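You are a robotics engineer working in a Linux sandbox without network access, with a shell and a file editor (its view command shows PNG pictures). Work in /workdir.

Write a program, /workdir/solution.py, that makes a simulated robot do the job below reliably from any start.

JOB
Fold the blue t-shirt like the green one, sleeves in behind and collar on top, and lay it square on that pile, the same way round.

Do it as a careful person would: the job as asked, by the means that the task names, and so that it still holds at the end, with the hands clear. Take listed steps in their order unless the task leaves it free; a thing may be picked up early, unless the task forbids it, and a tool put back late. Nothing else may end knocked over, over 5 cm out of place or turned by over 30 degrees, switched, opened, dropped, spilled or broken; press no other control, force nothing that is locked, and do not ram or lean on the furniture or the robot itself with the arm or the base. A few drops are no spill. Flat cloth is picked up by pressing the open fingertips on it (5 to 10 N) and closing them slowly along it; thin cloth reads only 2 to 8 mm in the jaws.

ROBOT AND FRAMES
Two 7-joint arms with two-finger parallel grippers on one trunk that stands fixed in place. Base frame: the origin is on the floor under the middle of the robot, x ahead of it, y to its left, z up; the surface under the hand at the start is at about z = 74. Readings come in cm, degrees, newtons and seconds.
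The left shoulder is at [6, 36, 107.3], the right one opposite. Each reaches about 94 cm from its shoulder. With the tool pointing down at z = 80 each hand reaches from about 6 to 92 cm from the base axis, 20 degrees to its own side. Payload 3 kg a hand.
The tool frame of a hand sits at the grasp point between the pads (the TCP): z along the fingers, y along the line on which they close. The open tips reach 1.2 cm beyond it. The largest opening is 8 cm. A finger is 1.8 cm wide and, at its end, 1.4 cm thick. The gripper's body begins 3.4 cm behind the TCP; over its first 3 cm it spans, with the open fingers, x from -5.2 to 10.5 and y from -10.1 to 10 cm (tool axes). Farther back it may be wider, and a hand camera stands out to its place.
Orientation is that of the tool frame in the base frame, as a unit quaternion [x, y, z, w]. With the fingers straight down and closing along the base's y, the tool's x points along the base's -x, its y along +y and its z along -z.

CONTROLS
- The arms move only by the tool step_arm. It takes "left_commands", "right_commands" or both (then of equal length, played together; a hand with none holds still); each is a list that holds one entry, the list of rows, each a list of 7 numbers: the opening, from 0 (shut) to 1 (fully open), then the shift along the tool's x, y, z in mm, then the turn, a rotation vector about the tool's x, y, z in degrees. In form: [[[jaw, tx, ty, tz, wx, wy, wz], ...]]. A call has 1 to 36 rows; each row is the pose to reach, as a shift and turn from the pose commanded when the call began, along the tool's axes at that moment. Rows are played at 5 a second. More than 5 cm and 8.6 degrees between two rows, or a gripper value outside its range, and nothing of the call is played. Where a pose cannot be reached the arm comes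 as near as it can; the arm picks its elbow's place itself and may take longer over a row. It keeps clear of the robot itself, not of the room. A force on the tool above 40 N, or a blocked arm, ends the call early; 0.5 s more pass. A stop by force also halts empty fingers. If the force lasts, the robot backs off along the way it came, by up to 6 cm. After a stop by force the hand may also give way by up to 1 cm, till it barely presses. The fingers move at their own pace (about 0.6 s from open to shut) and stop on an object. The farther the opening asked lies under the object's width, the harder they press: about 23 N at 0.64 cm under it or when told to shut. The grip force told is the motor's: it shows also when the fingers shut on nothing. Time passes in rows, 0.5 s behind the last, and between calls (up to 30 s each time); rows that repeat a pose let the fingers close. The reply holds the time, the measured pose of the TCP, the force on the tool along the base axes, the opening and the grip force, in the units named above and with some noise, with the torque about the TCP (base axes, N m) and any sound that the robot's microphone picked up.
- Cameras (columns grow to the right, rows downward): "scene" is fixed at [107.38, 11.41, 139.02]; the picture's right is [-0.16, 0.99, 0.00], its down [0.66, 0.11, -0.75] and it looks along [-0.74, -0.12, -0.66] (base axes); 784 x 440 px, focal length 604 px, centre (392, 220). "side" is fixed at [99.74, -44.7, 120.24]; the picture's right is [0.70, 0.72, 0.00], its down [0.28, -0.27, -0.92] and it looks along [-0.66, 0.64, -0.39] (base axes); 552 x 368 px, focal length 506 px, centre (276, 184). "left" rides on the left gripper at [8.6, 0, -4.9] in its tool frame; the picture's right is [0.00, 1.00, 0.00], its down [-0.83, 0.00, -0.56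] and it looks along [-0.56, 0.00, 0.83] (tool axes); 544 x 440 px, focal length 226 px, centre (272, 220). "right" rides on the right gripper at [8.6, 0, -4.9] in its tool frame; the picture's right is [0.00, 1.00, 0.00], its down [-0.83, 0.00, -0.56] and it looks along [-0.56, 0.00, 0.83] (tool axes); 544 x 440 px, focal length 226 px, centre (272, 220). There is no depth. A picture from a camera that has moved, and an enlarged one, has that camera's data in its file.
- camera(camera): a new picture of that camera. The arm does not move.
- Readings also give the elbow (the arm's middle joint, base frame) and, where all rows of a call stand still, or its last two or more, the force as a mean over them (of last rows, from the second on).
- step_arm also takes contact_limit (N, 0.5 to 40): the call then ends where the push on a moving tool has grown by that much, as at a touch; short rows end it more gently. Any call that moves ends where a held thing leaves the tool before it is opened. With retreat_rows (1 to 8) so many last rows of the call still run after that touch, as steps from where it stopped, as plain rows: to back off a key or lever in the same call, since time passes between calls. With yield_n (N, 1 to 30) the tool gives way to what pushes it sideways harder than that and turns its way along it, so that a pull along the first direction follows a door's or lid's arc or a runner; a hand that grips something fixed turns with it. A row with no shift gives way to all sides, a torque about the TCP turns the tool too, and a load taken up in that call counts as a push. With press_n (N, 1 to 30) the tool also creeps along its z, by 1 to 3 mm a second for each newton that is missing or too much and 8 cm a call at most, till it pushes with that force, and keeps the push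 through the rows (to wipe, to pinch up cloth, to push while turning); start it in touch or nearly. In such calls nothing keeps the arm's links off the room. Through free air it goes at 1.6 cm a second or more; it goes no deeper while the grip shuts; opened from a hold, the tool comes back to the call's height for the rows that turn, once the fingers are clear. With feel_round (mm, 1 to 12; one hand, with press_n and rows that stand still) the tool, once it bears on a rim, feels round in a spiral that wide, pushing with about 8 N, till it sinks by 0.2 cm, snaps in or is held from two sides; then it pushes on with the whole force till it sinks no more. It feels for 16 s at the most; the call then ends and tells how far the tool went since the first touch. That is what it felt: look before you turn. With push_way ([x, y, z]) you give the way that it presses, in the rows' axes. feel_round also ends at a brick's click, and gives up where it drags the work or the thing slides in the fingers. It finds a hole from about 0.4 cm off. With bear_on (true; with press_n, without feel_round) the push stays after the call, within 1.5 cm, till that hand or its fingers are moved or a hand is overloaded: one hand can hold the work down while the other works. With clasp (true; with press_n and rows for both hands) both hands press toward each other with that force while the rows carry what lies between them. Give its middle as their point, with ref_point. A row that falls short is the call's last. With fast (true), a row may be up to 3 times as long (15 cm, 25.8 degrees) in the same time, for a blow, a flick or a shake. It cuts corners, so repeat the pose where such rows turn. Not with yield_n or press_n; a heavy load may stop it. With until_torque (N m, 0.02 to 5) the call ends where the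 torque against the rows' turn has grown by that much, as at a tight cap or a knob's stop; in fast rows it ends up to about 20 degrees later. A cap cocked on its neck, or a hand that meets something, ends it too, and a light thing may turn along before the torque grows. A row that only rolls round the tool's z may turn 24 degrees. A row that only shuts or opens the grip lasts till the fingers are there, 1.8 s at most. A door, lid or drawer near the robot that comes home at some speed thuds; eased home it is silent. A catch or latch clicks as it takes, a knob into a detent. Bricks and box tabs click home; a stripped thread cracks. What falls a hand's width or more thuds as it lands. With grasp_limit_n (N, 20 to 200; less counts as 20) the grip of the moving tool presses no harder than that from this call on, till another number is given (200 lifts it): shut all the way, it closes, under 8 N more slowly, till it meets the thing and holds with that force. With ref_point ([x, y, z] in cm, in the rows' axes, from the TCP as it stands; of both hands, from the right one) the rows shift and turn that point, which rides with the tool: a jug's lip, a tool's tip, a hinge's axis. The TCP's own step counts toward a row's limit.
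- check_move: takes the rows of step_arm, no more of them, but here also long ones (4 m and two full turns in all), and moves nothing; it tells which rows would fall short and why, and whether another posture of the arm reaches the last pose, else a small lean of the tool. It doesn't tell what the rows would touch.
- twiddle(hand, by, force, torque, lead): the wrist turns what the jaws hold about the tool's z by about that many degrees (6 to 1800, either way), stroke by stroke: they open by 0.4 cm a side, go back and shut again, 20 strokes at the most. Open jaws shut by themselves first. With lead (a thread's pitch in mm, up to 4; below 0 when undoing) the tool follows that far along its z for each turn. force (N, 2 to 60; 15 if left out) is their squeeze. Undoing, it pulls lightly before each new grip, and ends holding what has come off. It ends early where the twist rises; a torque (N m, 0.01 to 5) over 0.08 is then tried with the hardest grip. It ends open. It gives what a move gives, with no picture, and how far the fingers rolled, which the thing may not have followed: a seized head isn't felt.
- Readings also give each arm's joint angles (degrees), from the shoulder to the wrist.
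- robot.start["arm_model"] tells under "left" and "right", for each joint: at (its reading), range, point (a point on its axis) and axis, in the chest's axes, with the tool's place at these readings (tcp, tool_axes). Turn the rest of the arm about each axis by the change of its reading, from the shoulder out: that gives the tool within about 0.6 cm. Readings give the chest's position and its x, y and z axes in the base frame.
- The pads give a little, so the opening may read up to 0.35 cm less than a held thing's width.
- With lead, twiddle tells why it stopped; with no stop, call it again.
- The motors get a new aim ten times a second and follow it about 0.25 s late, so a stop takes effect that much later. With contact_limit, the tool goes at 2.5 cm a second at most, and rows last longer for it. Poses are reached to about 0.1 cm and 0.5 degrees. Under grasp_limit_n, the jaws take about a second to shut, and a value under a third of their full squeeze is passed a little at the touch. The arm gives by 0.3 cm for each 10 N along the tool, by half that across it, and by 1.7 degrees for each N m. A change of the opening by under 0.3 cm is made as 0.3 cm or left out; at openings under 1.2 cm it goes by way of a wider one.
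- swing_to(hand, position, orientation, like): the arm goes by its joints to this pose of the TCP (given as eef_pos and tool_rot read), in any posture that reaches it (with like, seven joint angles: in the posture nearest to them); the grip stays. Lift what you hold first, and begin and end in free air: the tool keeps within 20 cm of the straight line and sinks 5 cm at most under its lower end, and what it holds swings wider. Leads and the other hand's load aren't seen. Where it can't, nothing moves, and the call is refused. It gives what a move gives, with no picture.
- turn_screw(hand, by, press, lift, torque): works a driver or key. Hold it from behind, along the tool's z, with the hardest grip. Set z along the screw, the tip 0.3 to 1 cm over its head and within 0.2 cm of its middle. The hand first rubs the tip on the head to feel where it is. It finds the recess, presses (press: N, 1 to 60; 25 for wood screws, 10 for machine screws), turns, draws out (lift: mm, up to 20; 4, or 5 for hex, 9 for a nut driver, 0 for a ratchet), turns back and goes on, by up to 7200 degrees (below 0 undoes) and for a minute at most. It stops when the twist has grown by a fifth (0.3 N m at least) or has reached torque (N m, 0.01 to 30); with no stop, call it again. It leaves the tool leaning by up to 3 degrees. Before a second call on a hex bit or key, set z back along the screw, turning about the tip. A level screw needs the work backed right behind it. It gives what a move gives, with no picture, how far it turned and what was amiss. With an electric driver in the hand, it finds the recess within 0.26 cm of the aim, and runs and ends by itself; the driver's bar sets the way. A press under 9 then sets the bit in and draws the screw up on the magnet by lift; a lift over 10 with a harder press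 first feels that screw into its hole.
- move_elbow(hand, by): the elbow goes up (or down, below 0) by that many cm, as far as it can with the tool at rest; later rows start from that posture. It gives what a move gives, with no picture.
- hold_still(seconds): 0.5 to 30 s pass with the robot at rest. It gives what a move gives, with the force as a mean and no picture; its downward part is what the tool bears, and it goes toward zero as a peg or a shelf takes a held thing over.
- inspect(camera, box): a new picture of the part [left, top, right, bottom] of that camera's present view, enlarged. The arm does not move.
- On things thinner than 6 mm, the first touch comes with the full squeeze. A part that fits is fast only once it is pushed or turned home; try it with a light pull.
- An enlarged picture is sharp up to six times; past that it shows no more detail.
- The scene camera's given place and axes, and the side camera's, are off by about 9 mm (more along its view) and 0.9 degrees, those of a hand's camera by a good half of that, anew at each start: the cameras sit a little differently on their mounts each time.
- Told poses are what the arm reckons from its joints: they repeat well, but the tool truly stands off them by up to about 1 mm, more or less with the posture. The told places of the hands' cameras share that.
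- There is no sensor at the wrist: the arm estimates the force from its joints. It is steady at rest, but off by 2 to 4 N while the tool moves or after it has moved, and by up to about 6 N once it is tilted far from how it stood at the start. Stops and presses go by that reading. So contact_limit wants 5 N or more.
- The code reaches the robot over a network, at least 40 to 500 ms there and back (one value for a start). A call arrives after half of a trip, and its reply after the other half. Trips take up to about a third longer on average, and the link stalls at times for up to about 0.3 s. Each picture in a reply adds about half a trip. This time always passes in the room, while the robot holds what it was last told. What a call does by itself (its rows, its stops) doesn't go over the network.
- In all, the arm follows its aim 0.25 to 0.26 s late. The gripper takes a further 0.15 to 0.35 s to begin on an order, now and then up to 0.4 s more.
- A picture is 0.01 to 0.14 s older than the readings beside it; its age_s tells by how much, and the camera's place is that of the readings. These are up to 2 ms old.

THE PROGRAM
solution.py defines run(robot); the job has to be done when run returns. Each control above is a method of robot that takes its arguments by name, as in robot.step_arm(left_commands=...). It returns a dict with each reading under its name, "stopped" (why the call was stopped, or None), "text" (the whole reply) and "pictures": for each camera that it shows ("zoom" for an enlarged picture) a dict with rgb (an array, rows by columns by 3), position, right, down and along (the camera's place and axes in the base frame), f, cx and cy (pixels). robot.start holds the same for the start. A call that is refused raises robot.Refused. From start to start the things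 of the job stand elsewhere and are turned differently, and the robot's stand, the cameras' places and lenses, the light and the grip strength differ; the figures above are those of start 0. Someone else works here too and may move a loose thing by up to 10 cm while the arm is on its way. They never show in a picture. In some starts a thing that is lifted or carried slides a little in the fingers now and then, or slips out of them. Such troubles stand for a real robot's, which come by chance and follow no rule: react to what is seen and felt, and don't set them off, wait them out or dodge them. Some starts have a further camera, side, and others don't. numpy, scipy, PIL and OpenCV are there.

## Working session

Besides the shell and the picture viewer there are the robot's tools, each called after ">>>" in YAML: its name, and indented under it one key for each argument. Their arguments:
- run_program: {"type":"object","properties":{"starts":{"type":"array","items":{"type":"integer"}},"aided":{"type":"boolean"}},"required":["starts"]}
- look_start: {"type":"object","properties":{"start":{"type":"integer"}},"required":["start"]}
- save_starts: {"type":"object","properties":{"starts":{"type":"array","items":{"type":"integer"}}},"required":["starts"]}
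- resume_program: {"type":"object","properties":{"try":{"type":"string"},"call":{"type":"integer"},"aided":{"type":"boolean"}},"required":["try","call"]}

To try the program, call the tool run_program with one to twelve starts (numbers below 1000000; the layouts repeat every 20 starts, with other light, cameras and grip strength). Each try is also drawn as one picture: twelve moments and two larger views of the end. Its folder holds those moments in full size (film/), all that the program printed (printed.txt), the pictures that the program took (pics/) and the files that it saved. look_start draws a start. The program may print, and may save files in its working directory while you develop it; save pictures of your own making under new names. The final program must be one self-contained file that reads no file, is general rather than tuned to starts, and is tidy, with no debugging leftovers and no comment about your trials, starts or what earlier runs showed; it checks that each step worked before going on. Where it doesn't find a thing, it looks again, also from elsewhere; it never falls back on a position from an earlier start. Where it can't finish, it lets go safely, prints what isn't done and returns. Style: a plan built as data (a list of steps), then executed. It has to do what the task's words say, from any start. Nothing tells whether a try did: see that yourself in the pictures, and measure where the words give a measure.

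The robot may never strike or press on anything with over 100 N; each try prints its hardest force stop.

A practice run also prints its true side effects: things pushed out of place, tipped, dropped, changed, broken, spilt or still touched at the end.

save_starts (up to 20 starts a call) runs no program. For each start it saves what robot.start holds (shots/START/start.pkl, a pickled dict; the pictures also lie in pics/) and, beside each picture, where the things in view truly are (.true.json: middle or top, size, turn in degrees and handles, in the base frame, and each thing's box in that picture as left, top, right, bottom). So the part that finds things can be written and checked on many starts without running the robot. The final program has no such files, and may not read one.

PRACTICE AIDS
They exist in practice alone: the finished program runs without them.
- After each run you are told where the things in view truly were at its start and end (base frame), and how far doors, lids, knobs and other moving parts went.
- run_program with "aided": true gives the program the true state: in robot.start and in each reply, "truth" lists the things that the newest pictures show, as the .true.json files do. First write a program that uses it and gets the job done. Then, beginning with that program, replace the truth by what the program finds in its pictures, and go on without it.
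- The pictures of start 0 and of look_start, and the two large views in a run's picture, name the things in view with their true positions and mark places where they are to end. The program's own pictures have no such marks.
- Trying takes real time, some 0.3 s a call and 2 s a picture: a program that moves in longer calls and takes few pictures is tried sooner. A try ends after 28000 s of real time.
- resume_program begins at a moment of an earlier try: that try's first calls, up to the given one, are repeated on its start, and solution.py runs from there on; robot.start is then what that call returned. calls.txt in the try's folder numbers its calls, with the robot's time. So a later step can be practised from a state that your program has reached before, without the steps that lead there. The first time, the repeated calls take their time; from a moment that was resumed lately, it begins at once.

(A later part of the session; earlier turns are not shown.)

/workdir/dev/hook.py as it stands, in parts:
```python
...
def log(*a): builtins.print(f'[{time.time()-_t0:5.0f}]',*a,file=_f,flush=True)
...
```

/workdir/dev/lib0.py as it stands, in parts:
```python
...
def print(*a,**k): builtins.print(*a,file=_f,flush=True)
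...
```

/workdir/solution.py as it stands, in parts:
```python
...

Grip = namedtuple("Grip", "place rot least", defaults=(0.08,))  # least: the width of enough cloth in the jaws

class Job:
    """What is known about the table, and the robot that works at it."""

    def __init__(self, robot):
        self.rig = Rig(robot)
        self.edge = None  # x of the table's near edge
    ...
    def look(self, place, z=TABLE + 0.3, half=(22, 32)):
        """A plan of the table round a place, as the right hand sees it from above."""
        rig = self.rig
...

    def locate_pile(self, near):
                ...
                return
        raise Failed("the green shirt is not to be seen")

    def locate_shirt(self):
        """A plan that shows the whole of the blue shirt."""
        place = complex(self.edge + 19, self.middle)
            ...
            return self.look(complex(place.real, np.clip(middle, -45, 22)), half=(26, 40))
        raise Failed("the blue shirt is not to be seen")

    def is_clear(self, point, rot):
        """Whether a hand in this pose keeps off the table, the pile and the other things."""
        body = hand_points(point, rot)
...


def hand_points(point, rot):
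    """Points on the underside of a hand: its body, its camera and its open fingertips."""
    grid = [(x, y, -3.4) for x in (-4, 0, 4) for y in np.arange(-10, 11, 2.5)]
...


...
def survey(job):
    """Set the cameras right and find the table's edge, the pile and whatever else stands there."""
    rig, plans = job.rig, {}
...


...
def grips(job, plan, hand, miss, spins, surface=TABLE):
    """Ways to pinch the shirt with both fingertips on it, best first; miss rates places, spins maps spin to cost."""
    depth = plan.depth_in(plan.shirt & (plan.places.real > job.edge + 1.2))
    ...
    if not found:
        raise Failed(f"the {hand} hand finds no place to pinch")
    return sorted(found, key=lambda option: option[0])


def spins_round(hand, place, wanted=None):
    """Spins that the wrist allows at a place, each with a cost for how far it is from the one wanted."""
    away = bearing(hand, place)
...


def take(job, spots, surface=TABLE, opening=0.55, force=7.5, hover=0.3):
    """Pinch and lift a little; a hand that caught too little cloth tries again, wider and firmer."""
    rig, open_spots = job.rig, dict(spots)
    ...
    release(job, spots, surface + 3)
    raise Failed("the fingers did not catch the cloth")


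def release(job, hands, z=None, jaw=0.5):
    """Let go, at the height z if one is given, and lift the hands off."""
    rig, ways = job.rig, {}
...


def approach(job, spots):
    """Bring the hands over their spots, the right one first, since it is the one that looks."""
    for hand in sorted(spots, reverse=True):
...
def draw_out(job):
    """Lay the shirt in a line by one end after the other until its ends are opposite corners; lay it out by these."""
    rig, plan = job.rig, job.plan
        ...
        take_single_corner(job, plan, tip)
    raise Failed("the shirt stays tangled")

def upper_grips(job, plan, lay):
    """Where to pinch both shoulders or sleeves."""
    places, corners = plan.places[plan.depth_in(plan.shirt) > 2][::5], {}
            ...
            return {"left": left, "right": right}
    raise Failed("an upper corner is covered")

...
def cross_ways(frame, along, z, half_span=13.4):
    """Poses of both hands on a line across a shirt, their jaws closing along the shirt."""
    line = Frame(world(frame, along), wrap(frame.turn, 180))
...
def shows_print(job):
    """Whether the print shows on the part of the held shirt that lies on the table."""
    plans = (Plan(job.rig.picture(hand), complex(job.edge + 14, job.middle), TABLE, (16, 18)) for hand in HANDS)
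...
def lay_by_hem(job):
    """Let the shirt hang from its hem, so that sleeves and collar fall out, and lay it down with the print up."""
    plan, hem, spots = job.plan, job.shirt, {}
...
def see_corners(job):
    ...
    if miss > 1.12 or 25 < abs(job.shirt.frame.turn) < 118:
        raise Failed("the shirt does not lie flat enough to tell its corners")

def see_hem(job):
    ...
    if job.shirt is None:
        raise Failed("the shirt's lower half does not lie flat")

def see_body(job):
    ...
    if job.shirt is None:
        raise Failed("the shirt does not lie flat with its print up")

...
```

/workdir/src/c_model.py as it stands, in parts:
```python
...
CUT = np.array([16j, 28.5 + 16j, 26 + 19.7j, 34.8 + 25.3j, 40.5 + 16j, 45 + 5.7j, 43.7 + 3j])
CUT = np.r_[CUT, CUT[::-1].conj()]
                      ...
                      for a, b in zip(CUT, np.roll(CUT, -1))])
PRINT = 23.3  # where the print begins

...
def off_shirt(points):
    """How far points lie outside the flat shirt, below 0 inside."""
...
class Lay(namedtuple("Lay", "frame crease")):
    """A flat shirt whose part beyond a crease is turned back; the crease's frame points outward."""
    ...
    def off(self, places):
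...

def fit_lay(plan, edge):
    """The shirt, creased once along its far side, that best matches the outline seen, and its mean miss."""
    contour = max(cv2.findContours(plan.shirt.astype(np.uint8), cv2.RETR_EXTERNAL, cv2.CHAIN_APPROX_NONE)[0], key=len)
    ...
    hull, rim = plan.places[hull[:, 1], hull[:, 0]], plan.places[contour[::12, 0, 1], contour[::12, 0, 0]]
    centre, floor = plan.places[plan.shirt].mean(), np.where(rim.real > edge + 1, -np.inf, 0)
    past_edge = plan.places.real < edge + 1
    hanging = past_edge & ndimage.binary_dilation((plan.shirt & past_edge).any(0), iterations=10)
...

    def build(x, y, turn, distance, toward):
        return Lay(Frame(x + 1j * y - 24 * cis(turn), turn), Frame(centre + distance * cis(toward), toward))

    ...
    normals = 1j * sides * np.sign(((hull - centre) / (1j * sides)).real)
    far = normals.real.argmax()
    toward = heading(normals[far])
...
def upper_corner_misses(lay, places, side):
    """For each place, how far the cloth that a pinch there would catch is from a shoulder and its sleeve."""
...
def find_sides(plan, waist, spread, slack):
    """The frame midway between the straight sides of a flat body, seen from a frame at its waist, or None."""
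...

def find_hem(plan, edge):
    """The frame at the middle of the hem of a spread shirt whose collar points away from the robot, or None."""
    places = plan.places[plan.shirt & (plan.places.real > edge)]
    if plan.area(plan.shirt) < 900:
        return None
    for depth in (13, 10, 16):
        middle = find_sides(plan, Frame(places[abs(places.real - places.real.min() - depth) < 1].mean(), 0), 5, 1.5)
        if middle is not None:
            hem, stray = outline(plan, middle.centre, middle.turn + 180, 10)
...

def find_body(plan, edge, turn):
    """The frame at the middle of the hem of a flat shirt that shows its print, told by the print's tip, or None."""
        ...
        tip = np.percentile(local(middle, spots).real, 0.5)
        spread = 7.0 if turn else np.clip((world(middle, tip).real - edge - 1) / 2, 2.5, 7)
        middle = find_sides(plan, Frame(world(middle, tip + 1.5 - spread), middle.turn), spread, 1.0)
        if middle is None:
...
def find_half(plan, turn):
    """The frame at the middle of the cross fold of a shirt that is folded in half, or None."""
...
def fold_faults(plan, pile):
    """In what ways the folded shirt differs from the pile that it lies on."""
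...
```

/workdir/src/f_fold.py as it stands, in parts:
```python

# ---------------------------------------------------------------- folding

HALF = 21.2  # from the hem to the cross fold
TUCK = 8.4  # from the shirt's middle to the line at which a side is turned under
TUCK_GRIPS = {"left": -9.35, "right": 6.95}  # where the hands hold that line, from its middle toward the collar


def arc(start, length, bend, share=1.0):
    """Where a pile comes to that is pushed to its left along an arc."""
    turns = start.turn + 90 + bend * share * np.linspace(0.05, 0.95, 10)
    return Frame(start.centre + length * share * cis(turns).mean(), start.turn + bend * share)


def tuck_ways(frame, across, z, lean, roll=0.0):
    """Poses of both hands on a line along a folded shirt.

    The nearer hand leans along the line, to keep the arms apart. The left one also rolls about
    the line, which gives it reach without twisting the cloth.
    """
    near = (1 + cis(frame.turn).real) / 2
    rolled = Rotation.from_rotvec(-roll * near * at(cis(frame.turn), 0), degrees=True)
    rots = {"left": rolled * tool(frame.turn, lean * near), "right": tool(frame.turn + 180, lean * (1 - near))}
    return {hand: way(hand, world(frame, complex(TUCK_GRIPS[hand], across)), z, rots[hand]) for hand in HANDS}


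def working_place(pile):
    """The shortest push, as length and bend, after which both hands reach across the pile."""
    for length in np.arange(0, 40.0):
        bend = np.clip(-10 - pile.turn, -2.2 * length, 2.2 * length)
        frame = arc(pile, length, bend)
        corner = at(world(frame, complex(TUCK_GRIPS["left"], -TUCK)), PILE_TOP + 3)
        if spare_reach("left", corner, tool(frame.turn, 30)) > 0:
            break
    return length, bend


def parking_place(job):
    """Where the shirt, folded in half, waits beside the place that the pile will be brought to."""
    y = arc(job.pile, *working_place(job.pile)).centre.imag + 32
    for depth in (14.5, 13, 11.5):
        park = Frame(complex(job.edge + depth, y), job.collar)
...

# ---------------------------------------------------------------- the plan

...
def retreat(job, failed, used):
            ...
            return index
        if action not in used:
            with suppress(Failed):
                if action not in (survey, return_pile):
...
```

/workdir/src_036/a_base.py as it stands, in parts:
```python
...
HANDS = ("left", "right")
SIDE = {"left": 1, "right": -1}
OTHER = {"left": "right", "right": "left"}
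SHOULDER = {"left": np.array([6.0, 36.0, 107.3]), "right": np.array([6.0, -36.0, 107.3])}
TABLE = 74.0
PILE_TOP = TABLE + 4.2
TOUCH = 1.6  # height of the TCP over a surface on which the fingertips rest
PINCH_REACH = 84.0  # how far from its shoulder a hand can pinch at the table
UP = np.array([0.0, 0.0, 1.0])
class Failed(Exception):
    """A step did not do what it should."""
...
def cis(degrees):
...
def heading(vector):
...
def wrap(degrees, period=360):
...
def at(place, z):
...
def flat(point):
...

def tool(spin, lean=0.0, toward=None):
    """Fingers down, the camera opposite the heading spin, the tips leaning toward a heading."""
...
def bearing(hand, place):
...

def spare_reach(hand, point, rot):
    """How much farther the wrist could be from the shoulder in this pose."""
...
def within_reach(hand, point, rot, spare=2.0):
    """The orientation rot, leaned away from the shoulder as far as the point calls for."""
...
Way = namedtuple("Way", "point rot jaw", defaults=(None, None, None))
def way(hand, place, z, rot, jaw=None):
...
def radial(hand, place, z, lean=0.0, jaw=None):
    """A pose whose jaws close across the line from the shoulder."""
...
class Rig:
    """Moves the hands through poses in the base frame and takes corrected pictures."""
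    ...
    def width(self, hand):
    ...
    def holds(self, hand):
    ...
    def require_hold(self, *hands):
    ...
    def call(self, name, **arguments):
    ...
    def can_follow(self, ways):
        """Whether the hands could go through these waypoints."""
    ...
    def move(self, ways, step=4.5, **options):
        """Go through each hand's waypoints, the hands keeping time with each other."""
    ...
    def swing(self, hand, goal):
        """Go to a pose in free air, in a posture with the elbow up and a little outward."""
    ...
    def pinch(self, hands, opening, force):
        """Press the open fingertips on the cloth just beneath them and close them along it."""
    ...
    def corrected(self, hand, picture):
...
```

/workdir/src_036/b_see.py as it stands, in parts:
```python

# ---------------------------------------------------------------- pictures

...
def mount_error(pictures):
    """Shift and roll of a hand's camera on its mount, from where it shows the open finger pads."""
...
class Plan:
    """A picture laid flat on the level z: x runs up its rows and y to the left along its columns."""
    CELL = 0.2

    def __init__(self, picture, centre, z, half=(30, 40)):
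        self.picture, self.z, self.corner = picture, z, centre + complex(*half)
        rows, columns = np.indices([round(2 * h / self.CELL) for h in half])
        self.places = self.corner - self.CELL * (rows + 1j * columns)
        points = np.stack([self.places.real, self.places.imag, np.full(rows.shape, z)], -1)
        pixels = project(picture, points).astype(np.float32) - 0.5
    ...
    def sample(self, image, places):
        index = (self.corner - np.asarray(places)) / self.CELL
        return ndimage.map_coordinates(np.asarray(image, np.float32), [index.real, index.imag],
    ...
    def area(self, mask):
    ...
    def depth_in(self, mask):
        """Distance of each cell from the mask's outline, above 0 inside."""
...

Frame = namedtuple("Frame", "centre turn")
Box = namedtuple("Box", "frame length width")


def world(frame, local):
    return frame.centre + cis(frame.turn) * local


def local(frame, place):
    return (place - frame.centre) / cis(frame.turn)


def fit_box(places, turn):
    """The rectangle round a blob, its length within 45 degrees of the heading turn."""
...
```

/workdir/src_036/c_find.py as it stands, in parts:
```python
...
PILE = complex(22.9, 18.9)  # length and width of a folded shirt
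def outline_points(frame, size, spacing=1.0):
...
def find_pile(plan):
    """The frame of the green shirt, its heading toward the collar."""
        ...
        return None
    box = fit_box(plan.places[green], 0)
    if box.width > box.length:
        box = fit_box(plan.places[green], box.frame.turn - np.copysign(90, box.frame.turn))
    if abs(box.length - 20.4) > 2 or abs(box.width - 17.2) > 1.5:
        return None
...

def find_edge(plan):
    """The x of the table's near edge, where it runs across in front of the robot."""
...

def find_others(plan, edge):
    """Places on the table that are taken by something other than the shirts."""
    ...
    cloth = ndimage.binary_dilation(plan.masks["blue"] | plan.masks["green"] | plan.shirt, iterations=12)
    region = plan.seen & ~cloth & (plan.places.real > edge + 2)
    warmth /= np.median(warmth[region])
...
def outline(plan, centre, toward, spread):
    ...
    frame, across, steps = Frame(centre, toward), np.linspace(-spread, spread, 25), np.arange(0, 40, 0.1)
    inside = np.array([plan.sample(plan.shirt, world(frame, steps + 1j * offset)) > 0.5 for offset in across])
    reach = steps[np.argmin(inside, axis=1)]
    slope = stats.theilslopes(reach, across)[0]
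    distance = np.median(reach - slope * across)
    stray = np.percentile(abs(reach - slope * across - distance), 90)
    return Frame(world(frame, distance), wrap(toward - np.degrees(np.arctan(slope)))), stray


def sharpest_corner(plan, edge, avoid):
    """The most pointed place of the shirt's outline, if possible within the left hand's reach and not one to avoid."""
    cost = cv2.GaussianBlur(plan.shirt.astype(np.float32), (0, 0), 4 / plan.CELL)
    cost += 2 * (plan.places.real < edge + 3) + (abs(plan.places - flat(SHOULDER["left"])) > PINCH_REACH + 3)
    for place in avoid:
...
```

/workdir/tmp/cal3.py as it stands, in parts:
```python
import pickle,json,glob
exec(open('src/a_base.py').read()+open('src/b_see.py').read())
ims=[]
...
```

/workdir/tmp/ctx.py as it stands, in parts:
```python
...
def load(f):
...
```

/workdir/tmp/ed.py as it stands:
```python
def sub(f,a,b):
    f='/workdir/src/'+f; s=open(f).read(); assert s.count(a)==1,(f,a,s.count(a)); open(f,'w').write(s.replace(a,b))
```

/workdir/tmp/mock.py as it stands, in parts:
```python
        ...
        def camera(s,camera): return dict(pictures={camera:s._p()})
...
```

View /workdir/tmp/v.jpg

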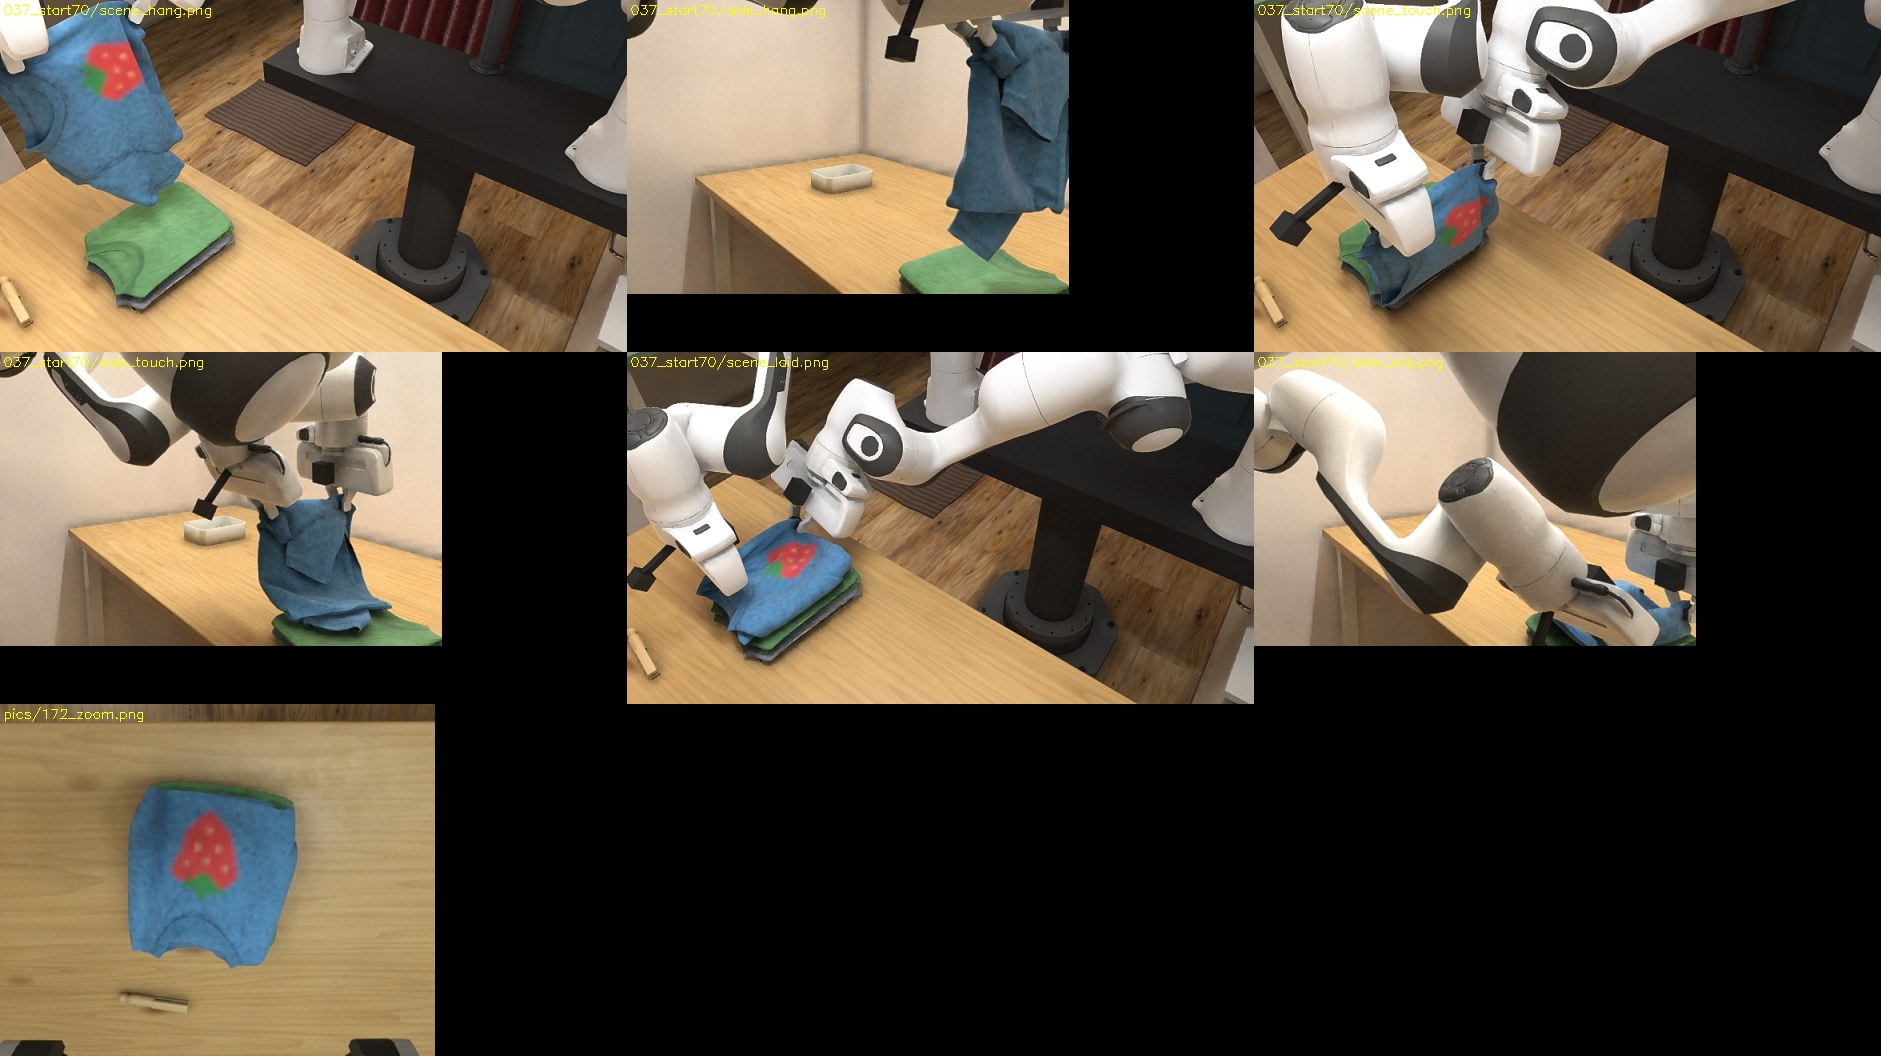

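```bash
cd /workdir; grep -h "leant" runs/03[34]_start*/log.txt | awk '{print $4,$5,$6}' | cut -c1-70 | head -3; grep "leant" runs/03[34]_start*/log.txt | sed 's/q\[[^]]*\]//g' | cut -c6-250 | head -30; grep -h "pinch<take<take_tuck" runs/034*/log.txt | head -3
```

```text
[ 3401] 620s step_ pinch<take<take_tuck_line l:[55.1,-1.2,75.9]F[0,0,9]w0.78q[43,40,-10,116,-62,9,97] r:[71.4,-0.9,75.8]F[-2,0,9]w0.73q[9,64,28,71,-32,52,-137] 
[ 1557] 258s step_ pinch<take<take_tuck_line l:[59.3,1.3,75.9]F[0,1,10]w0.70q[38,42,-9,112,-59,8,90] r:[75.9,1.5,75.8]F[-2,0,10]w0.85q[14,74,27,52,-31,55,-141] 
[ 1722] 275s step_ pinch<take<take_tuck_line l:[76.4,23.4,75.7]F[0,0,9]w0.59q[-12,60,28,82,-34,47,-152] r:[60.2,23.4,75.9]F[0,-1,10]w0.66q[42,68,13,63,-48,41,80] 
```

```bash
cd /workdir; find runs/035_start11 -type f | head; python tmp/v.py 2 1.1 $(find runs/035_start11 -name '*.png' | sort); ls shots | tr '\n' ' '
```

```text
runs/035_start11/pics/000_scene.png
runs/035_start11/pics/000_left.json
runs/035_start11/pics/000_left.png
runs/035_start11/pics/000_scene.json
runs/035_start11/pics/000_right.png
runs/035_start11/pics/000_side.json
runs/035_start11/pics/000_right.json
runs/035_start11/pics/000_side.png
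(968, 1724, 3)
0 1 10 11 12 13 14 15 16 17 18 19 2 3 4 5 6 7 8 9 
```

View /workdir/tmp/v.jpg

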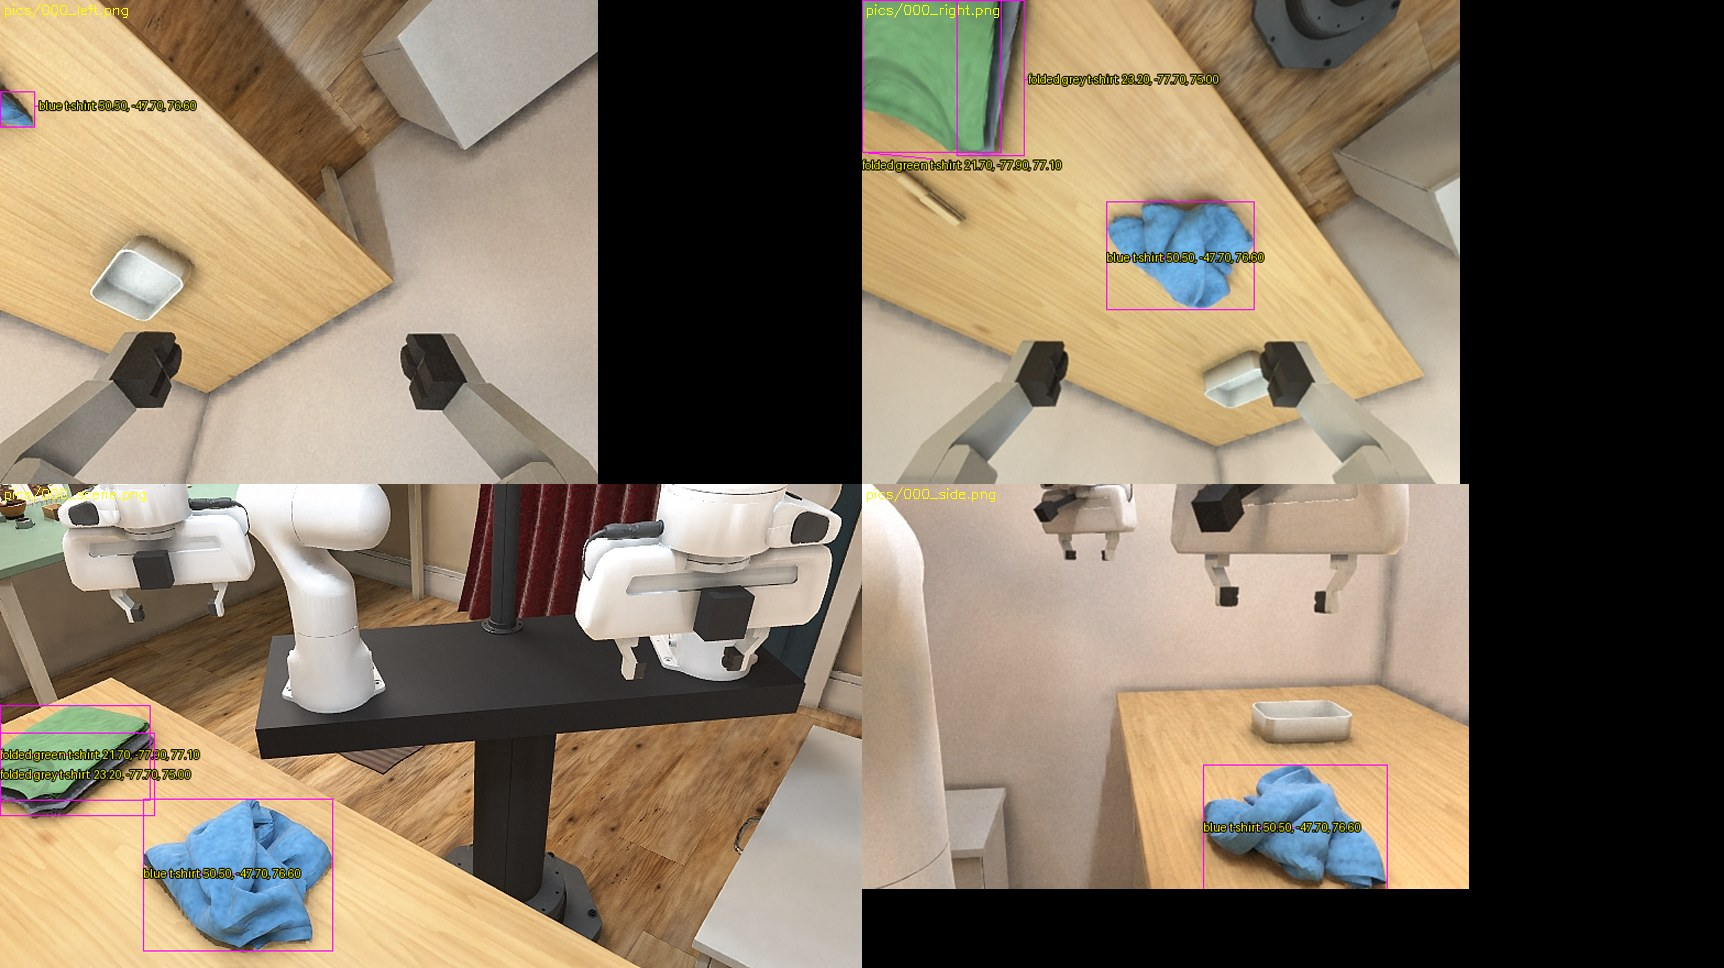

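```bash
cd /workdir; python - <<'E'
exec(open('/workdir/tmp/ctx.py').read().split("if __name__")[0])
T=Frame(51*cis(-45),-45)
for d in (5,5.5,6,7):
  print(d,[round(spare_reach('left',at(world(T,complex(d,28)),TABLE+TOUCH),tool(-135,l)),1) for l in (0,10,15,20,25)], [round(spare_reach('left',at(world(T,complex(d,28)),TABLE+TOUCH),tool(-125,l)),1) for l in (0,10,15,20,25)])
for y in (-4,-6,-8):
  p=Frame(world(T,complex(13.5,y)),-55)
  print(y,[[round(spare_reach('left',at(world(p,complex(-9,a)),PILE_TOP+h),tool(p.turn,l)),1) for l in (30,35,45,55)] for a,h in ((-8.4,3),(-5,35))])
E
ls runs/*/pics/004_right.png | wc -l; ls -d runs/*start11* runs/*start31* runs/*start51* 2>/dev/null
```

```text
5 [np.float64(2.6), np.float64(2.5), np.float64(2.4), np.float64(2.3), np.float64(2.0)] [np.float64(2.6), np.float64(3.1), np.float64(3.3), np.float64(3.4), np.float64(3.4)]
5.5 [np.float64(2.1), np.float64(2.1), np.float64(1.9), np.float64(1.8), np.float64(1.5)] [np.float64(2.1), np.float64(2.6), np.float64(2.8), np.float64(2.9), np.float64(2.9)]
6 [np.float64(1.6), np.float64(1.6), np.float64(1.4), np.float64(1.3), np.float64(1.1)] [np.float64(1.6), np.float64(2.1), np.float64(2.3), np.float64(2.4), np.float64(2.4)]
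7 [np.float64(0.6), np.float64(0.6), np.float64(0.5), np.float64(0.3), np.float64(0.1)] [np.float64(0.6), np.float64(1.1), np.float64(1.3), np.float64(1.4), np.float64(1.5)]
-4 [[np.float64(2.8), np.float64(3.6), np.float64(4.6), np.float64(5.0)], [np.float64(2.2), np.float64(3.6), np.float64(6.2), np.float64(8.0)]]
-6 [[np.float64(1.8), np.float64(2.6), np.float64(3.6), np.float64(4.0)], [np.float64(1.2), np.float64(2.7), np.float64(5.2), np.float64(7.1)]]
-8 [[np.float64(0.8), np.float64(1.6), np.float64(2.6), np.float64(3.0)], [np.float64(0.3), np.float64(1.7), np.float64(4.2), np.float64(6.1)]]
60
runs/035_start11
```

```bash
cd /workdir; python - <<'E'
exec(open('/workdir/tmp/ed.py').read())
# ---- base
sub('a_base.py','''def tool(spin,''','''Frame = namedtuple("Frame", "centre turn")


def world(frame, offset):
    return frame.centre + cis(frame.turn) * offset


def local(frame, place):
    return (place - frame.centre) / cis(frame.turn)


def tool(spin,''')
sub('a_base.py','''def spare_reach(''','''def distance(hand, places):
    return abs(places - flat(SHOULDER[hand]))


def spare_reach(''')
# ---- see
sub('b_see.py','''Frame = namedtuple("Frame", "centre turn")
Box = namedtuple("Box", "frame length width")


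def world(frame, local):
    return frame.centre + cis(frame.turn) * local


def local(frame, place):
    return (place - frame.centre) / cis(frame.turn)
''','''Box = namedtuple("Box", "frame length width")
''')
sub('b_see.py','''    """A picture laid flat on the level z: x runs up its rows and y to the left along its columns."""
    CELL = 0.2

    def __init__(self, picture, centre, z, half=(30, 40)):
        self.picture, self.z, self.corner = picture, z, centre + complex(*half)
        rows, columns = np.indices([round(2 * h / self.CELL) for h in half])
        self.places = self.corner - self.CELL * (rows + 1j * columns)
''','''    """A picture laid flat on the level z, its rows parallel to the table's edge."""
    CELL = 0.2

    def __init__(self, picture, table, centre, z, half):
        self.table = table
        self.grid = Frame(centre + complex(*half) * cis(table.turn), table.turn + 180)
        rows, columns = np.indices([round(2 * h / self.CELL) for h in half])
        self.places = world(self.grid, self.CELL * (rows + 1j * columns))
        self.from_edge = local(table, self.places).real
''')
sub('b_see.py','index = (self.corner - np.asarray(places)) / self.CELL','index = local(self.grid, np.asarray(places)) / self.CELL')
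# ---- find
sub('c_find.py','''    box = fit_box(plan.places[green], 0)
    if box.width > box.length:
        box = fit_box(plan.places[green], box.frame.turn - np.copysign(90, box.frame.turn))
''','''    box = fit_box(plan.places[green], plan.table.turn)
    if box.width > box.length:
        box = fit_box(plan.places[green], box.frame.turn - np.copysign(90, box.frame.turn - plan.table.turn))
''')
s=open('src/c_find.py').read()
a,b=s.index('def find_edge'),s.index('def find_others')
s=s[:a]+'''def find_table(plan):
    """The frame on the table's near edge, where that is nearest to the robot, pointing across the table."""
    bright = np.log(cv2.GaussianBlur(plan.rgb[..., 1].astype(np.float32), (0, 0), 1.0) + 5)
    valid = np.pad((plan.seen & ~plan.shirt)[1:-1, 1:-1], 1)
    distances, options = np.arange(42, 65, 0.2), []
    for turn in range(-60, 61):
        places = (distances[:, None] + 1j * np.arange(-70, 70, 0.5)) * cis(turn)
        levels, shown = plan.sample(bright, places), plan.sample(valid, places) > 0.99
        drops, shown = ndimage.uniform_filter1d(levels[4:] - levels[:-4], 7), shown[4:] & shown[:-4]
        options += [(np.percentile(drop[seen], 30), Frame(edge * cis(turn), turn))
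                    for edge, drop, seen in zip(distances[2:], drops, shown) if seen.sum() > 70]
    strength, table = max(options, key=lambda option: option[0], default=(0, None))
    return table if strength > 0.04 else None


'''+s[b:]
open('src/c_find.py','w').write(s)
sub('c_find.py','def find_others(plan, edge):','def find_others(plan):')
sub('c_find.py','(plan.places.real > edge + 2)','(plan.from_edge > 2)')
sub('c_find.py','''def sharpest_corner(plan, edge, avoid):
    """The most pointed place of the shirt's outline, if possible within the left hand's reach and not one to avoid."""''','''def sharpest_corner(plan, hand, avoid):
    """The most pointed place of the shirt's outline, if possible within the hand's reach and not one to avoid."""''')
sub('c_find.py','''    cost += 2 * (plan.places.real < edge + 3) + (abs(plan.places - flat(SHOULDER["left"])) > PINCH_REACH + 3)''','''    cost += 2 * (plan.from_edge < 3) + (distance(hand, plan.places) > PINCH_REACH + 3)''')
sub('c_find.py','''    distance = np.median(reach - slope * across)
    stray = np.percentile(abs(reach - slope * across - distance), 90)
    return Frame(world(frame, distance),''','''    offset = np.median(reach - slope * across)
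    stray = np.percentile(abs(reach - slope * across - offset), 90)
    return Frame(world(frame, offset),''')
sub('c_find.py','''    inside = np.array([plan.sample(plan.shirt, world(frame, steps + 1j * offset)) > 0.5 for offset in across])''','''    inside = plan.sample(plan.shirt, world(frame, steps + 1j * across[:, None])) > 0.5''')
# ---- model
sub('c_model.py','''def fit_lay(plan, edge):
    """The shirt, creased once along its far side, that best matches the outline seen, and its mean miss."""''','''def fit_lay(plan, laid):
    """The shirt, creased once on the side toward the heading laid, that best matches the outline, and its miss."""''')
sub('c_model.py','''np.where(rim.real > edge + 1, -np.inf, 0)
    past_edge = plan.places.real < edge + 1''','''np.where(local(plan.table, rim).real > 1, -np.inf, 0)
    past_edge = plan.from_edge < 1''')
sub('c_model.py','''    def build(x, y, turn, distance, toward):
        return Lay(Frame(x + 1j * y - 24 * cis(turn), turn), Frame(centre + distance * cis(toward), toward))''','''    def build(x, y, turn, offset, toward):
        return Lay(Frame(x + 1j * y - 24 * cis(turn), turn), Frame(centre + offset * cis(toward), toward))''')
sub('c_model.py','far = normals.real.argmax()','far = (normals / cis(laid)).real.argmax()')
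sub('c_model.py','''def find_hem(plan, edge):
    """The frame at the middle of the hem of a spread shirt whose collar points away from the robot, or None."""
    places = plan.places[plan.shirt & (plan.places.real > edge)]
    if plan.area(plan.shirt) < 900:
        return None
    for depth in (13, 10, 16):
        middle = find_sides(plan, Frame(places[abs(places.real - places.real.min() - depth) < 1].mean(), 0), 5, 1.5)
''','''def find_hem(plan, turn):
    """The frame at the middle of the hem of a spread shirt whose collar points about to a heading, or None."""
    if plan.area(plan.shirt) < 900:
        return None
    places = plan.places[plan.shirt & (plan.from_edge > 0)]
    along = (places / cis(turn)).real
    for waist in (13, 10, 16):
        middle = find_sides(plan, Frame(places[abs(along - along.min() - waist) < 1].mean(), turn), 5, 1.5)
''')
sub('c_model.py','def find_body(plan, edge, turn):','def find_body(plan, turn):')
sub('c_model.py','''        spread = 7.0 if turn else np.clip((world(middle, tip).real - edge - 1) / 2, 2.5, 7)
''','''        on_table = local(plan.table, world(middle, tip - np.arange(1, 15, 0.25))).real > 0
        spread = max(7 * on_table.mean(), 2.5)
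''')
sub('c_model.py','PRINT = 23.3','SLEEVE_TIPS = CUT[[3, -4]]\nPRINT = 23.3')
E
cat > src/d_unfold.py <<'E'


# ---------------------------------------------------------------- the job

Grip = namedtuple("Grip", "place rot least", defaults=(0.08,))  # least: the width of enough cloth in the jaws

# Where and how the shirt is spread. It is laid along the frame's x, from about 0 to length.
# alongside: that way runs along the table's edge, because the left hand reaches no farther in.
# lines: from where to where each hand lays the shirt in a line.
# lead_in: the path (x, height, lean) by which the stretched shirt first meets the table.
Bench = namedtuple("Bench", "frame length alongside view lines lead_in")


def bench_ahead(table, free_from, others):
    """For a table in front of the robot: the shirt is lowered before it and drawn up over the edge."""
    low = free_from + 26
    high = min(others[others > low - 15], default=low + 126) - 26
    frame = Frame(world(table, 1j * (np.clip(0, low, high) if low < high else (low + high) / 2)), table.turn)
    start = complex(14, max(free_from + 3, -19))
    lines = {"left": world(table, start + np.array([0, 55j])), "right": world(table, start + np.array([28j, 12j]))}
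    return Bench(frame, 87 - abs(table.centre), False, world(frame, 19), lines,
                 [(10, 46, 30), (-5, 42, 25), (-7, 9, 10)])


def bench_alongside(table, free_from, others):
    """For a table off to the right: the shirt is touched down and laid along the edge, from right to left."""
    nearest = local(table, flat(SHOULDER["left"])).imag
    end = min(others[others > nearest - 5], default=nearest + 10)
    frame = Frame(world(table, complex(18.3, end - 33.5)), table.turn + 84)
    start = max(free_from + 8, nearest - 46)
    lines = {"left": world(table, np.array([15 + 1j * max(start, nearest - 25), 13 + 1j * (nearest + 10)])),
             "right": world(table, np.array([39 + 1j * start, 6 + 1j * (nearest - 2)]))}
    return Bench(frame, 33, True, world(frame, 17 - 4j), lines,
                 [(10, 48, 10), (-8, 48, 10), (-8, 48, 10), (-8, 44, 10), (10, 23, 10)])


class Job:
    """What is known about the table, and the robot that works at it."""

    def __init__(self, robot):
        self.rig = Rig(robot)
        self.table = Frame(0, 0)  # on its near edge, pointing across it
        self.pile = None  # where the pile is
        self.home = None  # where it belongs, while it stands elsewhere
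        self.others = np.zeros(0, complex)  # places taken by other things
        self.plan = None  # the latest view of the shirt
        self.collar = 0  # where its collar points on the bench: 0 or -180
        self.shirt = None  # how it lies, as the latest check found it
        self.dropped = []  # where the hands last let go of it
        self.lead = None  # the place by which it has to be drawn out anew

    @property
    def bench(self):
        free_from = local(self.table, outline_points(self.pile, PILE)).imag.max()
        far_off = local(self.table, flat(SHOULDER["left"])).real < -62
        return (bench_alongside if far_off else bench_ahead)(self.table, free_from, local(self.table, self.others).imag)

    def beside(self, place, offset):
        """A place shifted along the table's axes."""
        return place + offset * cis(self.table.turn)

    def rest(self, hand):
        goal = radial(hand, self.beside(flat(SHOULDER[hand]), complex(38, SIDE[hand] * 6)), 106)
        if np.linalg.norm(self.rig.point(hand) - goal.point) > 2:
            self.rig.swing(hand, goal)

    def look(self, place, z=TABLE + 0.3, half=(22, 32)):
        """A plan of the table round a place, as the right hand sees it from above."""
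        if not self.rig.holds("left"):
            self.rest("left")
        self.rig.swing("right", way("right", self.beside(place, -9), TABLE + 38, tool(self.table.turn, -10), 1.0))
        corners = [at(self.beside(place, complex(a * half[0], b * half[1])), z) for a in (-1, 1) for b in (-1, 1)]
        return Plan(self.rig.picture("right", corners), self.table, place, z, half)

    def locate_pile(self, near):
        for shift in (0, -12j, 12j):
            pile = find_pile(self.look(self.beside(near, shift), PILE_TOP - 0.2, (24, 26)))
            if pile is not None:
                self.pile = pile
                return
        raise Failed("the green shirt is not to be seen")

    def locate_shirt(self):
        """A plan that shows the whole of the blue shirt."""
        for shift in (0, -20j, 15j, 0):
            view = local(self.table, self.bench.view) + shift
            plan = self.look(world(self.table, view), half=(26, 40))
            if plan.area(plan.shirt) < 100:
                continue
            middle = local(self.table, plan.places[plan.shirt].mean()).imag
            if abs(middle - view.imag) < 14:
                return plan
            return self.look(world(self.table, complex(view.real, np.clip(middle, -45, 22))), half=(26, 40))
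        raise Failed("the blue shirt is not to be seen")

    def is_clear(self, point, rot):
        """Whether a hand in this pose keeps off the table, the pile and the other things."""
        body = hand_points(point, rot)
        for places, top in ((outline_points(self.pile, PILE), PILE_TOP + 0.3), (self.others, TABLE + 5.6)):
            low = body[body[:, 2] < top]
            if len(places) and len(low) and abs((low[:, 0] + 1j * low[:, 1])[:, None] - places).min() < 1.3:
                return False
        return body[:, 2].min() > TABLE - 0.5


def hand_points(point, rot):
    """Points on the underside of a hand: its body, its camera and its open fingertips."""
    grid = [(x, y, -3.4) for x in (-4, 0, 4) for y in np.arange(-10, 11, 2.5)]
    grid += [(x, y, -3.4) for x in (7, 10.5) for y in (-2, 2)] + [(0, y, 1.2) for y in (-3.5, 0, 3.5)]
    return point + rot.apply(grid)


def together(stages):
    return {hand: [stage[hand] for stage in stages] for hand in stages[0]}


def survey(job):
    """Set the cameras right and find the table's edge, the pile and whatever else stands there."""
    rig, pictures = job.rig, {}
    for hand in HANDS:
        views = [rig.robot.start["pictures"][hand]]
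        for place in (complex(57, SIDE[hand] * 24), complex(55, SIDE[hand] * 32)):
            rig.swing(hand, way(hand, place, TABLE + 40, tool(0, -10), 1.0))
            views.append(rig.robot.camera(camera=hand)["pictures"][hand])
            error = mount_error(views)
            if error is not None:
                rig.mount[hand] = error
                break
        pictures[hand] = rig.corrected(hand, views[-1])
    for hand in HANDS[::-1]:
        table = find_table(Plan(pictures[hand], Frame(0, 0), complex(64, SIDE[hand] * 22), TABLE, (32, 42)))
        if table is not None and local(table, flat(SHOULDER["right"])).real > -62:
            break
    else:
        raise Failed("there is no table that the right hand reaches across")
    job.table, left_part, right_part = table, (68 + 22j) * cis(table.turn), (68 - 25j) * cis(table.turn)
    picture = pictures["left" if left_part.imag > 0 else "right"]
    job.others = find_others(Plan(picture, table, left_part, TABLE, (28, 42)))
    job.pile = find_pile(Plan(pictures["right"], table, right_part, PILE_TOP - 0.2, (28, 42)))
    if job.pile is None:
        job.locate_pile(job.beside(right_part, -10j))


# ---------------------------------------------------------------- pinching

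def grips(job, plan, hand, miss, spins):
    """Ways to pinch the shirt with both fingertips on it, best first; miss rates places, spins maps spin to cost."""
    depth = plan.depth_in(plan.shirt & (plan.from_edge > 1.2))
    usable = (depth > 0.8) & (plan.from_edge > 3) & (distance(hand, plan.places) < PINCH_REACH)
    places = plan.places[::3, ::3][usable[::3, ::3]]
    misses, found = miss(places), []
    for spin, spin_cost in spins.items():
        support = np.min([plan.sample(depth, places + 2.8j * side * cis(spin)) for side in (1, -1)], 0)
        costs = misses + spin_cost + 3 * np.clip(1.2 - support, 0, None)
        for index in np.argsort(costs)[:400:2]:
            point = at(places[index], TABLE + TOUCH)
            rots = (tool(spin, lean) for lean in (0, 10, 20))
            rot = next((rot for rot in rots if spare_reach(hand, point, rot) > 1), None)
            if rot is not None and job.is_clear(point, rot):
                found.append((costs[index], Grip(places[index], rot)))
                break
    if not found:
        raise Failed(f"the {hand} hand finds no place to pinch")
    return sorted(found, key=lambda option: option[0])


def spins_round(hand, place, wanted=None):
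    """Spins that the wrist allows at a place, each with a cost for how far it is from the one wanted."""
    away = bearing(hand, place)
    spins = away - SIDE[hand] * np.arange(-60, 121, 15)
    return {spin: abs(spin - (away if wanted is None else wanted)) / (200 if wanted is None else 45) for spin in spins}


def take(job, spots, surface=TABLE, opening=0.55, force=7.5, hover=0.3):
    """Pinch and lift a little; a hand that caught too little cloth tries again, wider and firmer."""
    rig, open_spots = job.rig, dict(spots)
    rig.move({hand: [Way(at(spot.place, surface + 9), spot.rot, opening)] for hand, spot in spots.items()})
    for share in (1, 1, 0.6):
        rig.move({hand: [Way(at(spot.place, surface + TOUCH + hover))] for hand, spot in open_spots.items()})
        rig.pinch(open_spots, opening, force)
        rig.move({hand: [Way(at(spot.place, surface + 5))] for hand, spot in open_spots.items()},
                 step=2.5, may_stop=True)
        open_spots = {hand: spot for hand, spot in spots.items() if rig.width(hand) < share * spot.least}
        if not open_spots:
            return
        opening, force = opening + 0.07, min(force + 1, 9.5)
        rig.move({hand: [Way(at(spot.place, surface + 3)), Way(jaw=opening), Way(at(spot.place, surface + 5))]
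                  for hand, spot in open_spots.items()}, step=3)
    release(job, spots, surface + 3)
    raise Failed("the fingers did not catch the cloth")


def release(job, hands, z=None, jaw=0.5):
    """Let go, at the height z if one is given, and lift the hands off."""
    rig, ways = job.rig, {}
    job.dropped = [flat(rig.point(hand)) for hand in hands]
    for hand, place in zip(hands, job.dropped):
        height = z or rig.point(hand)[2]
        ways[hand] = [Way(at(place, height)), Way(jaw=jaw), way(hand, place, height + 10, rig.aim[hand][1])]
    rig.move(ways, step=3)


def approach(job, spots):
    """Bring the hands over their spots, the right one first, since it is the one that looks."""
    for hand in sorted(spots, reverse=True):
        job.rig.swing(hand, way(hand, spots[hand].place, TABLE + 20, spots[hand].rot))


# ---------------------------------------------------------------- spreading

TWO_PARTS = 0.57  # jaws that read more than this hold more than the shirt's front and back
DIAGONAL = 42.7  # only a corner lies this far from the hand that holds the opposite one


def take_tip(job, plan, hand, tip):
    grip = grips(job, plan, hand, lambda places: abs(places - tip), spins_round(hand, tip))[0][1]
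    if hand == "left":
        job.rest("right")
    approach(job, {hand: grip})
    take(job, {hand: grip}, hover=1.0)


def farthest(plan, origin):
    places = plan.places[plan.shirt & (plan.from_edge > -1)]
    if not len(places):
        raise Failed("the blue shirt is not to be seen")
    return places[abs(places - origin).argmax()]


def lay_in_line(job, hand):
    """Let the shirt hang from one hand and lay it in a line, by the end of which the hand stays."""
    rig, (start, end) = job.rig, job.bench.lines[hand]
    here, rot = flat(rig.point(hand)), rig.aim[hand][1]
    rig.move({hand: [way(hand, here, max(TABLE + 22, rig.point(hand)[2]), rot),
                     radial(hand, start, TABLE + 56, 45), Way(), Way()]})
    rig.require_hold(hand)
    rig.move({hand: [radial(hand, end - 5 * cis(heading(end - start)), TABLE + 6), radial(hand, end, TABLE + 5)]})
    rig.require_hold(hand)


def take_single_corner(job, plan, hand, tip):
    """Pinch a tip; where two parts of the shirt come with it, try another corner."""
    avoid = job.dropped
    for tries_left in (2, 1, 0):
        take_tip(job, plan, hand, tip)
        if job.rig.width(hand) < TWO_PARTS or not tries_left:
            return
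        release(job, [hand], TABLE + 3)
        avoid = avoid + [tip]
        plan = job.locate_shirt()
        tip = sharpest_corner(plan, hand, avoid)


def spin_across(bench, hand, turn):
    """The spin at which a hand's jaws close along a heading near the bench's."""
    return turn - 90 * (1 if bench.alongside else SIDE[hand])


def carry_stretched(job, span, path, across=False, step=4.5):
    """Move both hands, span apart, along a path on the bench; across turns their jaws across the line between them."""
    bench, ways = job.bench, {hand: [] for hand in HANDS}
    turn = bench.frame.turn
    for along, height, lean in path:
        for hand in HANDS:
            place = world(bench.frame, complex(along, SIDE[hand] * span / 2))
            rot = tool(np.clip(bearing(hand, place), turn - 35, turn + 35), lean)
            if across:
                rot = tool(spin_across(bench, hand, turn), lean, turn)
            ways[hand].append(way(hand, place, TABLE + height, rot))
    job.rig.move(ways, step)
    job.rig.require_hold(*HANDS)


def lay_forward(job, span, path, across=False):
    """Draw the stretched shirt forward onto the bench: the face that trails comes to lie up."""
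    first, *rest = job.bench.lead_in
    carry_stretched(job, span, [first], across)
    carry_stretched(job, span, rest + path, across)


def lay_backward(job, span):
    """Touch the stretched shirt down at the bench's end and lay it back: its other face comes to lie up."""
    back = min(36, job.bench.length + 2)
    carry_stretched(job, span, [(14, 47, 30), (back, 47, 45), (back, 47, 45)], True, 3.5)
    carry_stretched(job, span, [(back - 3, 42, 45), (back - 22, 22, 20), (back - 39, 4, 0)], True, 3)
    release(job, HANDS, jaw=0.6)


def set_down(job):
    rig = job.rig
    low = all(job.is_clear(rig.point(hand) - 3.5 * UP, rig.aim[hand][1]) for hand in HANDS)
    release(job, HANDS, TABLE + 3.5 if low else None, 0.6)


def draw_out(job):
    """Lay the shirt in a line by one end after the other until its ends are opposite corners; lay it out by these."""
    rig, plan, hand = job.rig, job.plan, "right" if job.bench.alongside else "left"
    if plan.area(plan.shirt & (distance(hand, plan.places) < PINCH_REACH)) < 60:
        take_tip(job, plan, OTHER[hand], plan.places[plan.shirt].mean())
        let_go(job)
        plan = job.locate_shirt()
    tip, job.lead = job.lead or sharpest_corner(plan, hand, job.dropped), None
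    take_tip(job, plan, hand, tip)
    for enough in [DIAGONAL] * 4 + [DIAGONAL - 1] * 2 + [DIAGONAL - 2] * 4:
        lay_in_line(job, hand)
        held = flat(rig.point(hand))
        if hand == "right":
            release(job, [hand])
        plan = job.look(job.beside(held, -36j)) if hand == "left" else job.locate_shirt()
        tip = farthest(plan, held)
        if abs(tip - held) > enough:
            if hand == "right":
                take_tip(job, plan, "left", farthest(plan, tip))
            take_tip(job, plan, "right", tip)
            lay_forward(job, abs(flat(rig.point("right") - rig.point("left"))), [(31, 7, 10)])
            set_down(job)
            return
        if hand == "left":
            release(job, [hand])
        take_single_corner(job, plan, hand, tip)
    raise Failed("the shirt stays tangled")


def upper_grips(job, plan, lay):
    """Where to pinch both shoulders or sleeves."""
    places, corners = plan.places[plan.depth_in(plan.shirt) > 2][::5], {}

    def miss(places, side):
        crowding = np.clip(24 - abs(places - corners[-side]), 0, None) if -side in corners else 0
        return upper_corner_misses(lay, places, side) + crowding

    for side in sorted((1, -1), key=lambda side: -np.count_nonzero(miss(places, side) < 3)):
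        corners[side] = places[miss(places, side).argmin()]
    sides = dict(zip(HANDS, sorted(corners, key=lambda side: -corners[side].imag)))
    slant = wrap(heading(corners[sides["left"]] - corners[sides["right"]]) - 90)
    options = {}
    for hand, side in sides.items():
        spins = spins_round(hand, corners[side], np.clip(slant - 12 * SIDE[hand], -60, 60))
        options[hand] = grips(job, plan, hand, lambda places, side=side: miss(places, side), spins)
    pairs = sorted(((a + b, left, right) for a, left in options["left"] for b, right in options["right"]),
                   key=lambda pair: pair[0])
    for cost, left, right in pairs:
        bodies = [hand_points(at(grip.place, 0), grip.rot) for grip in (left, right)]
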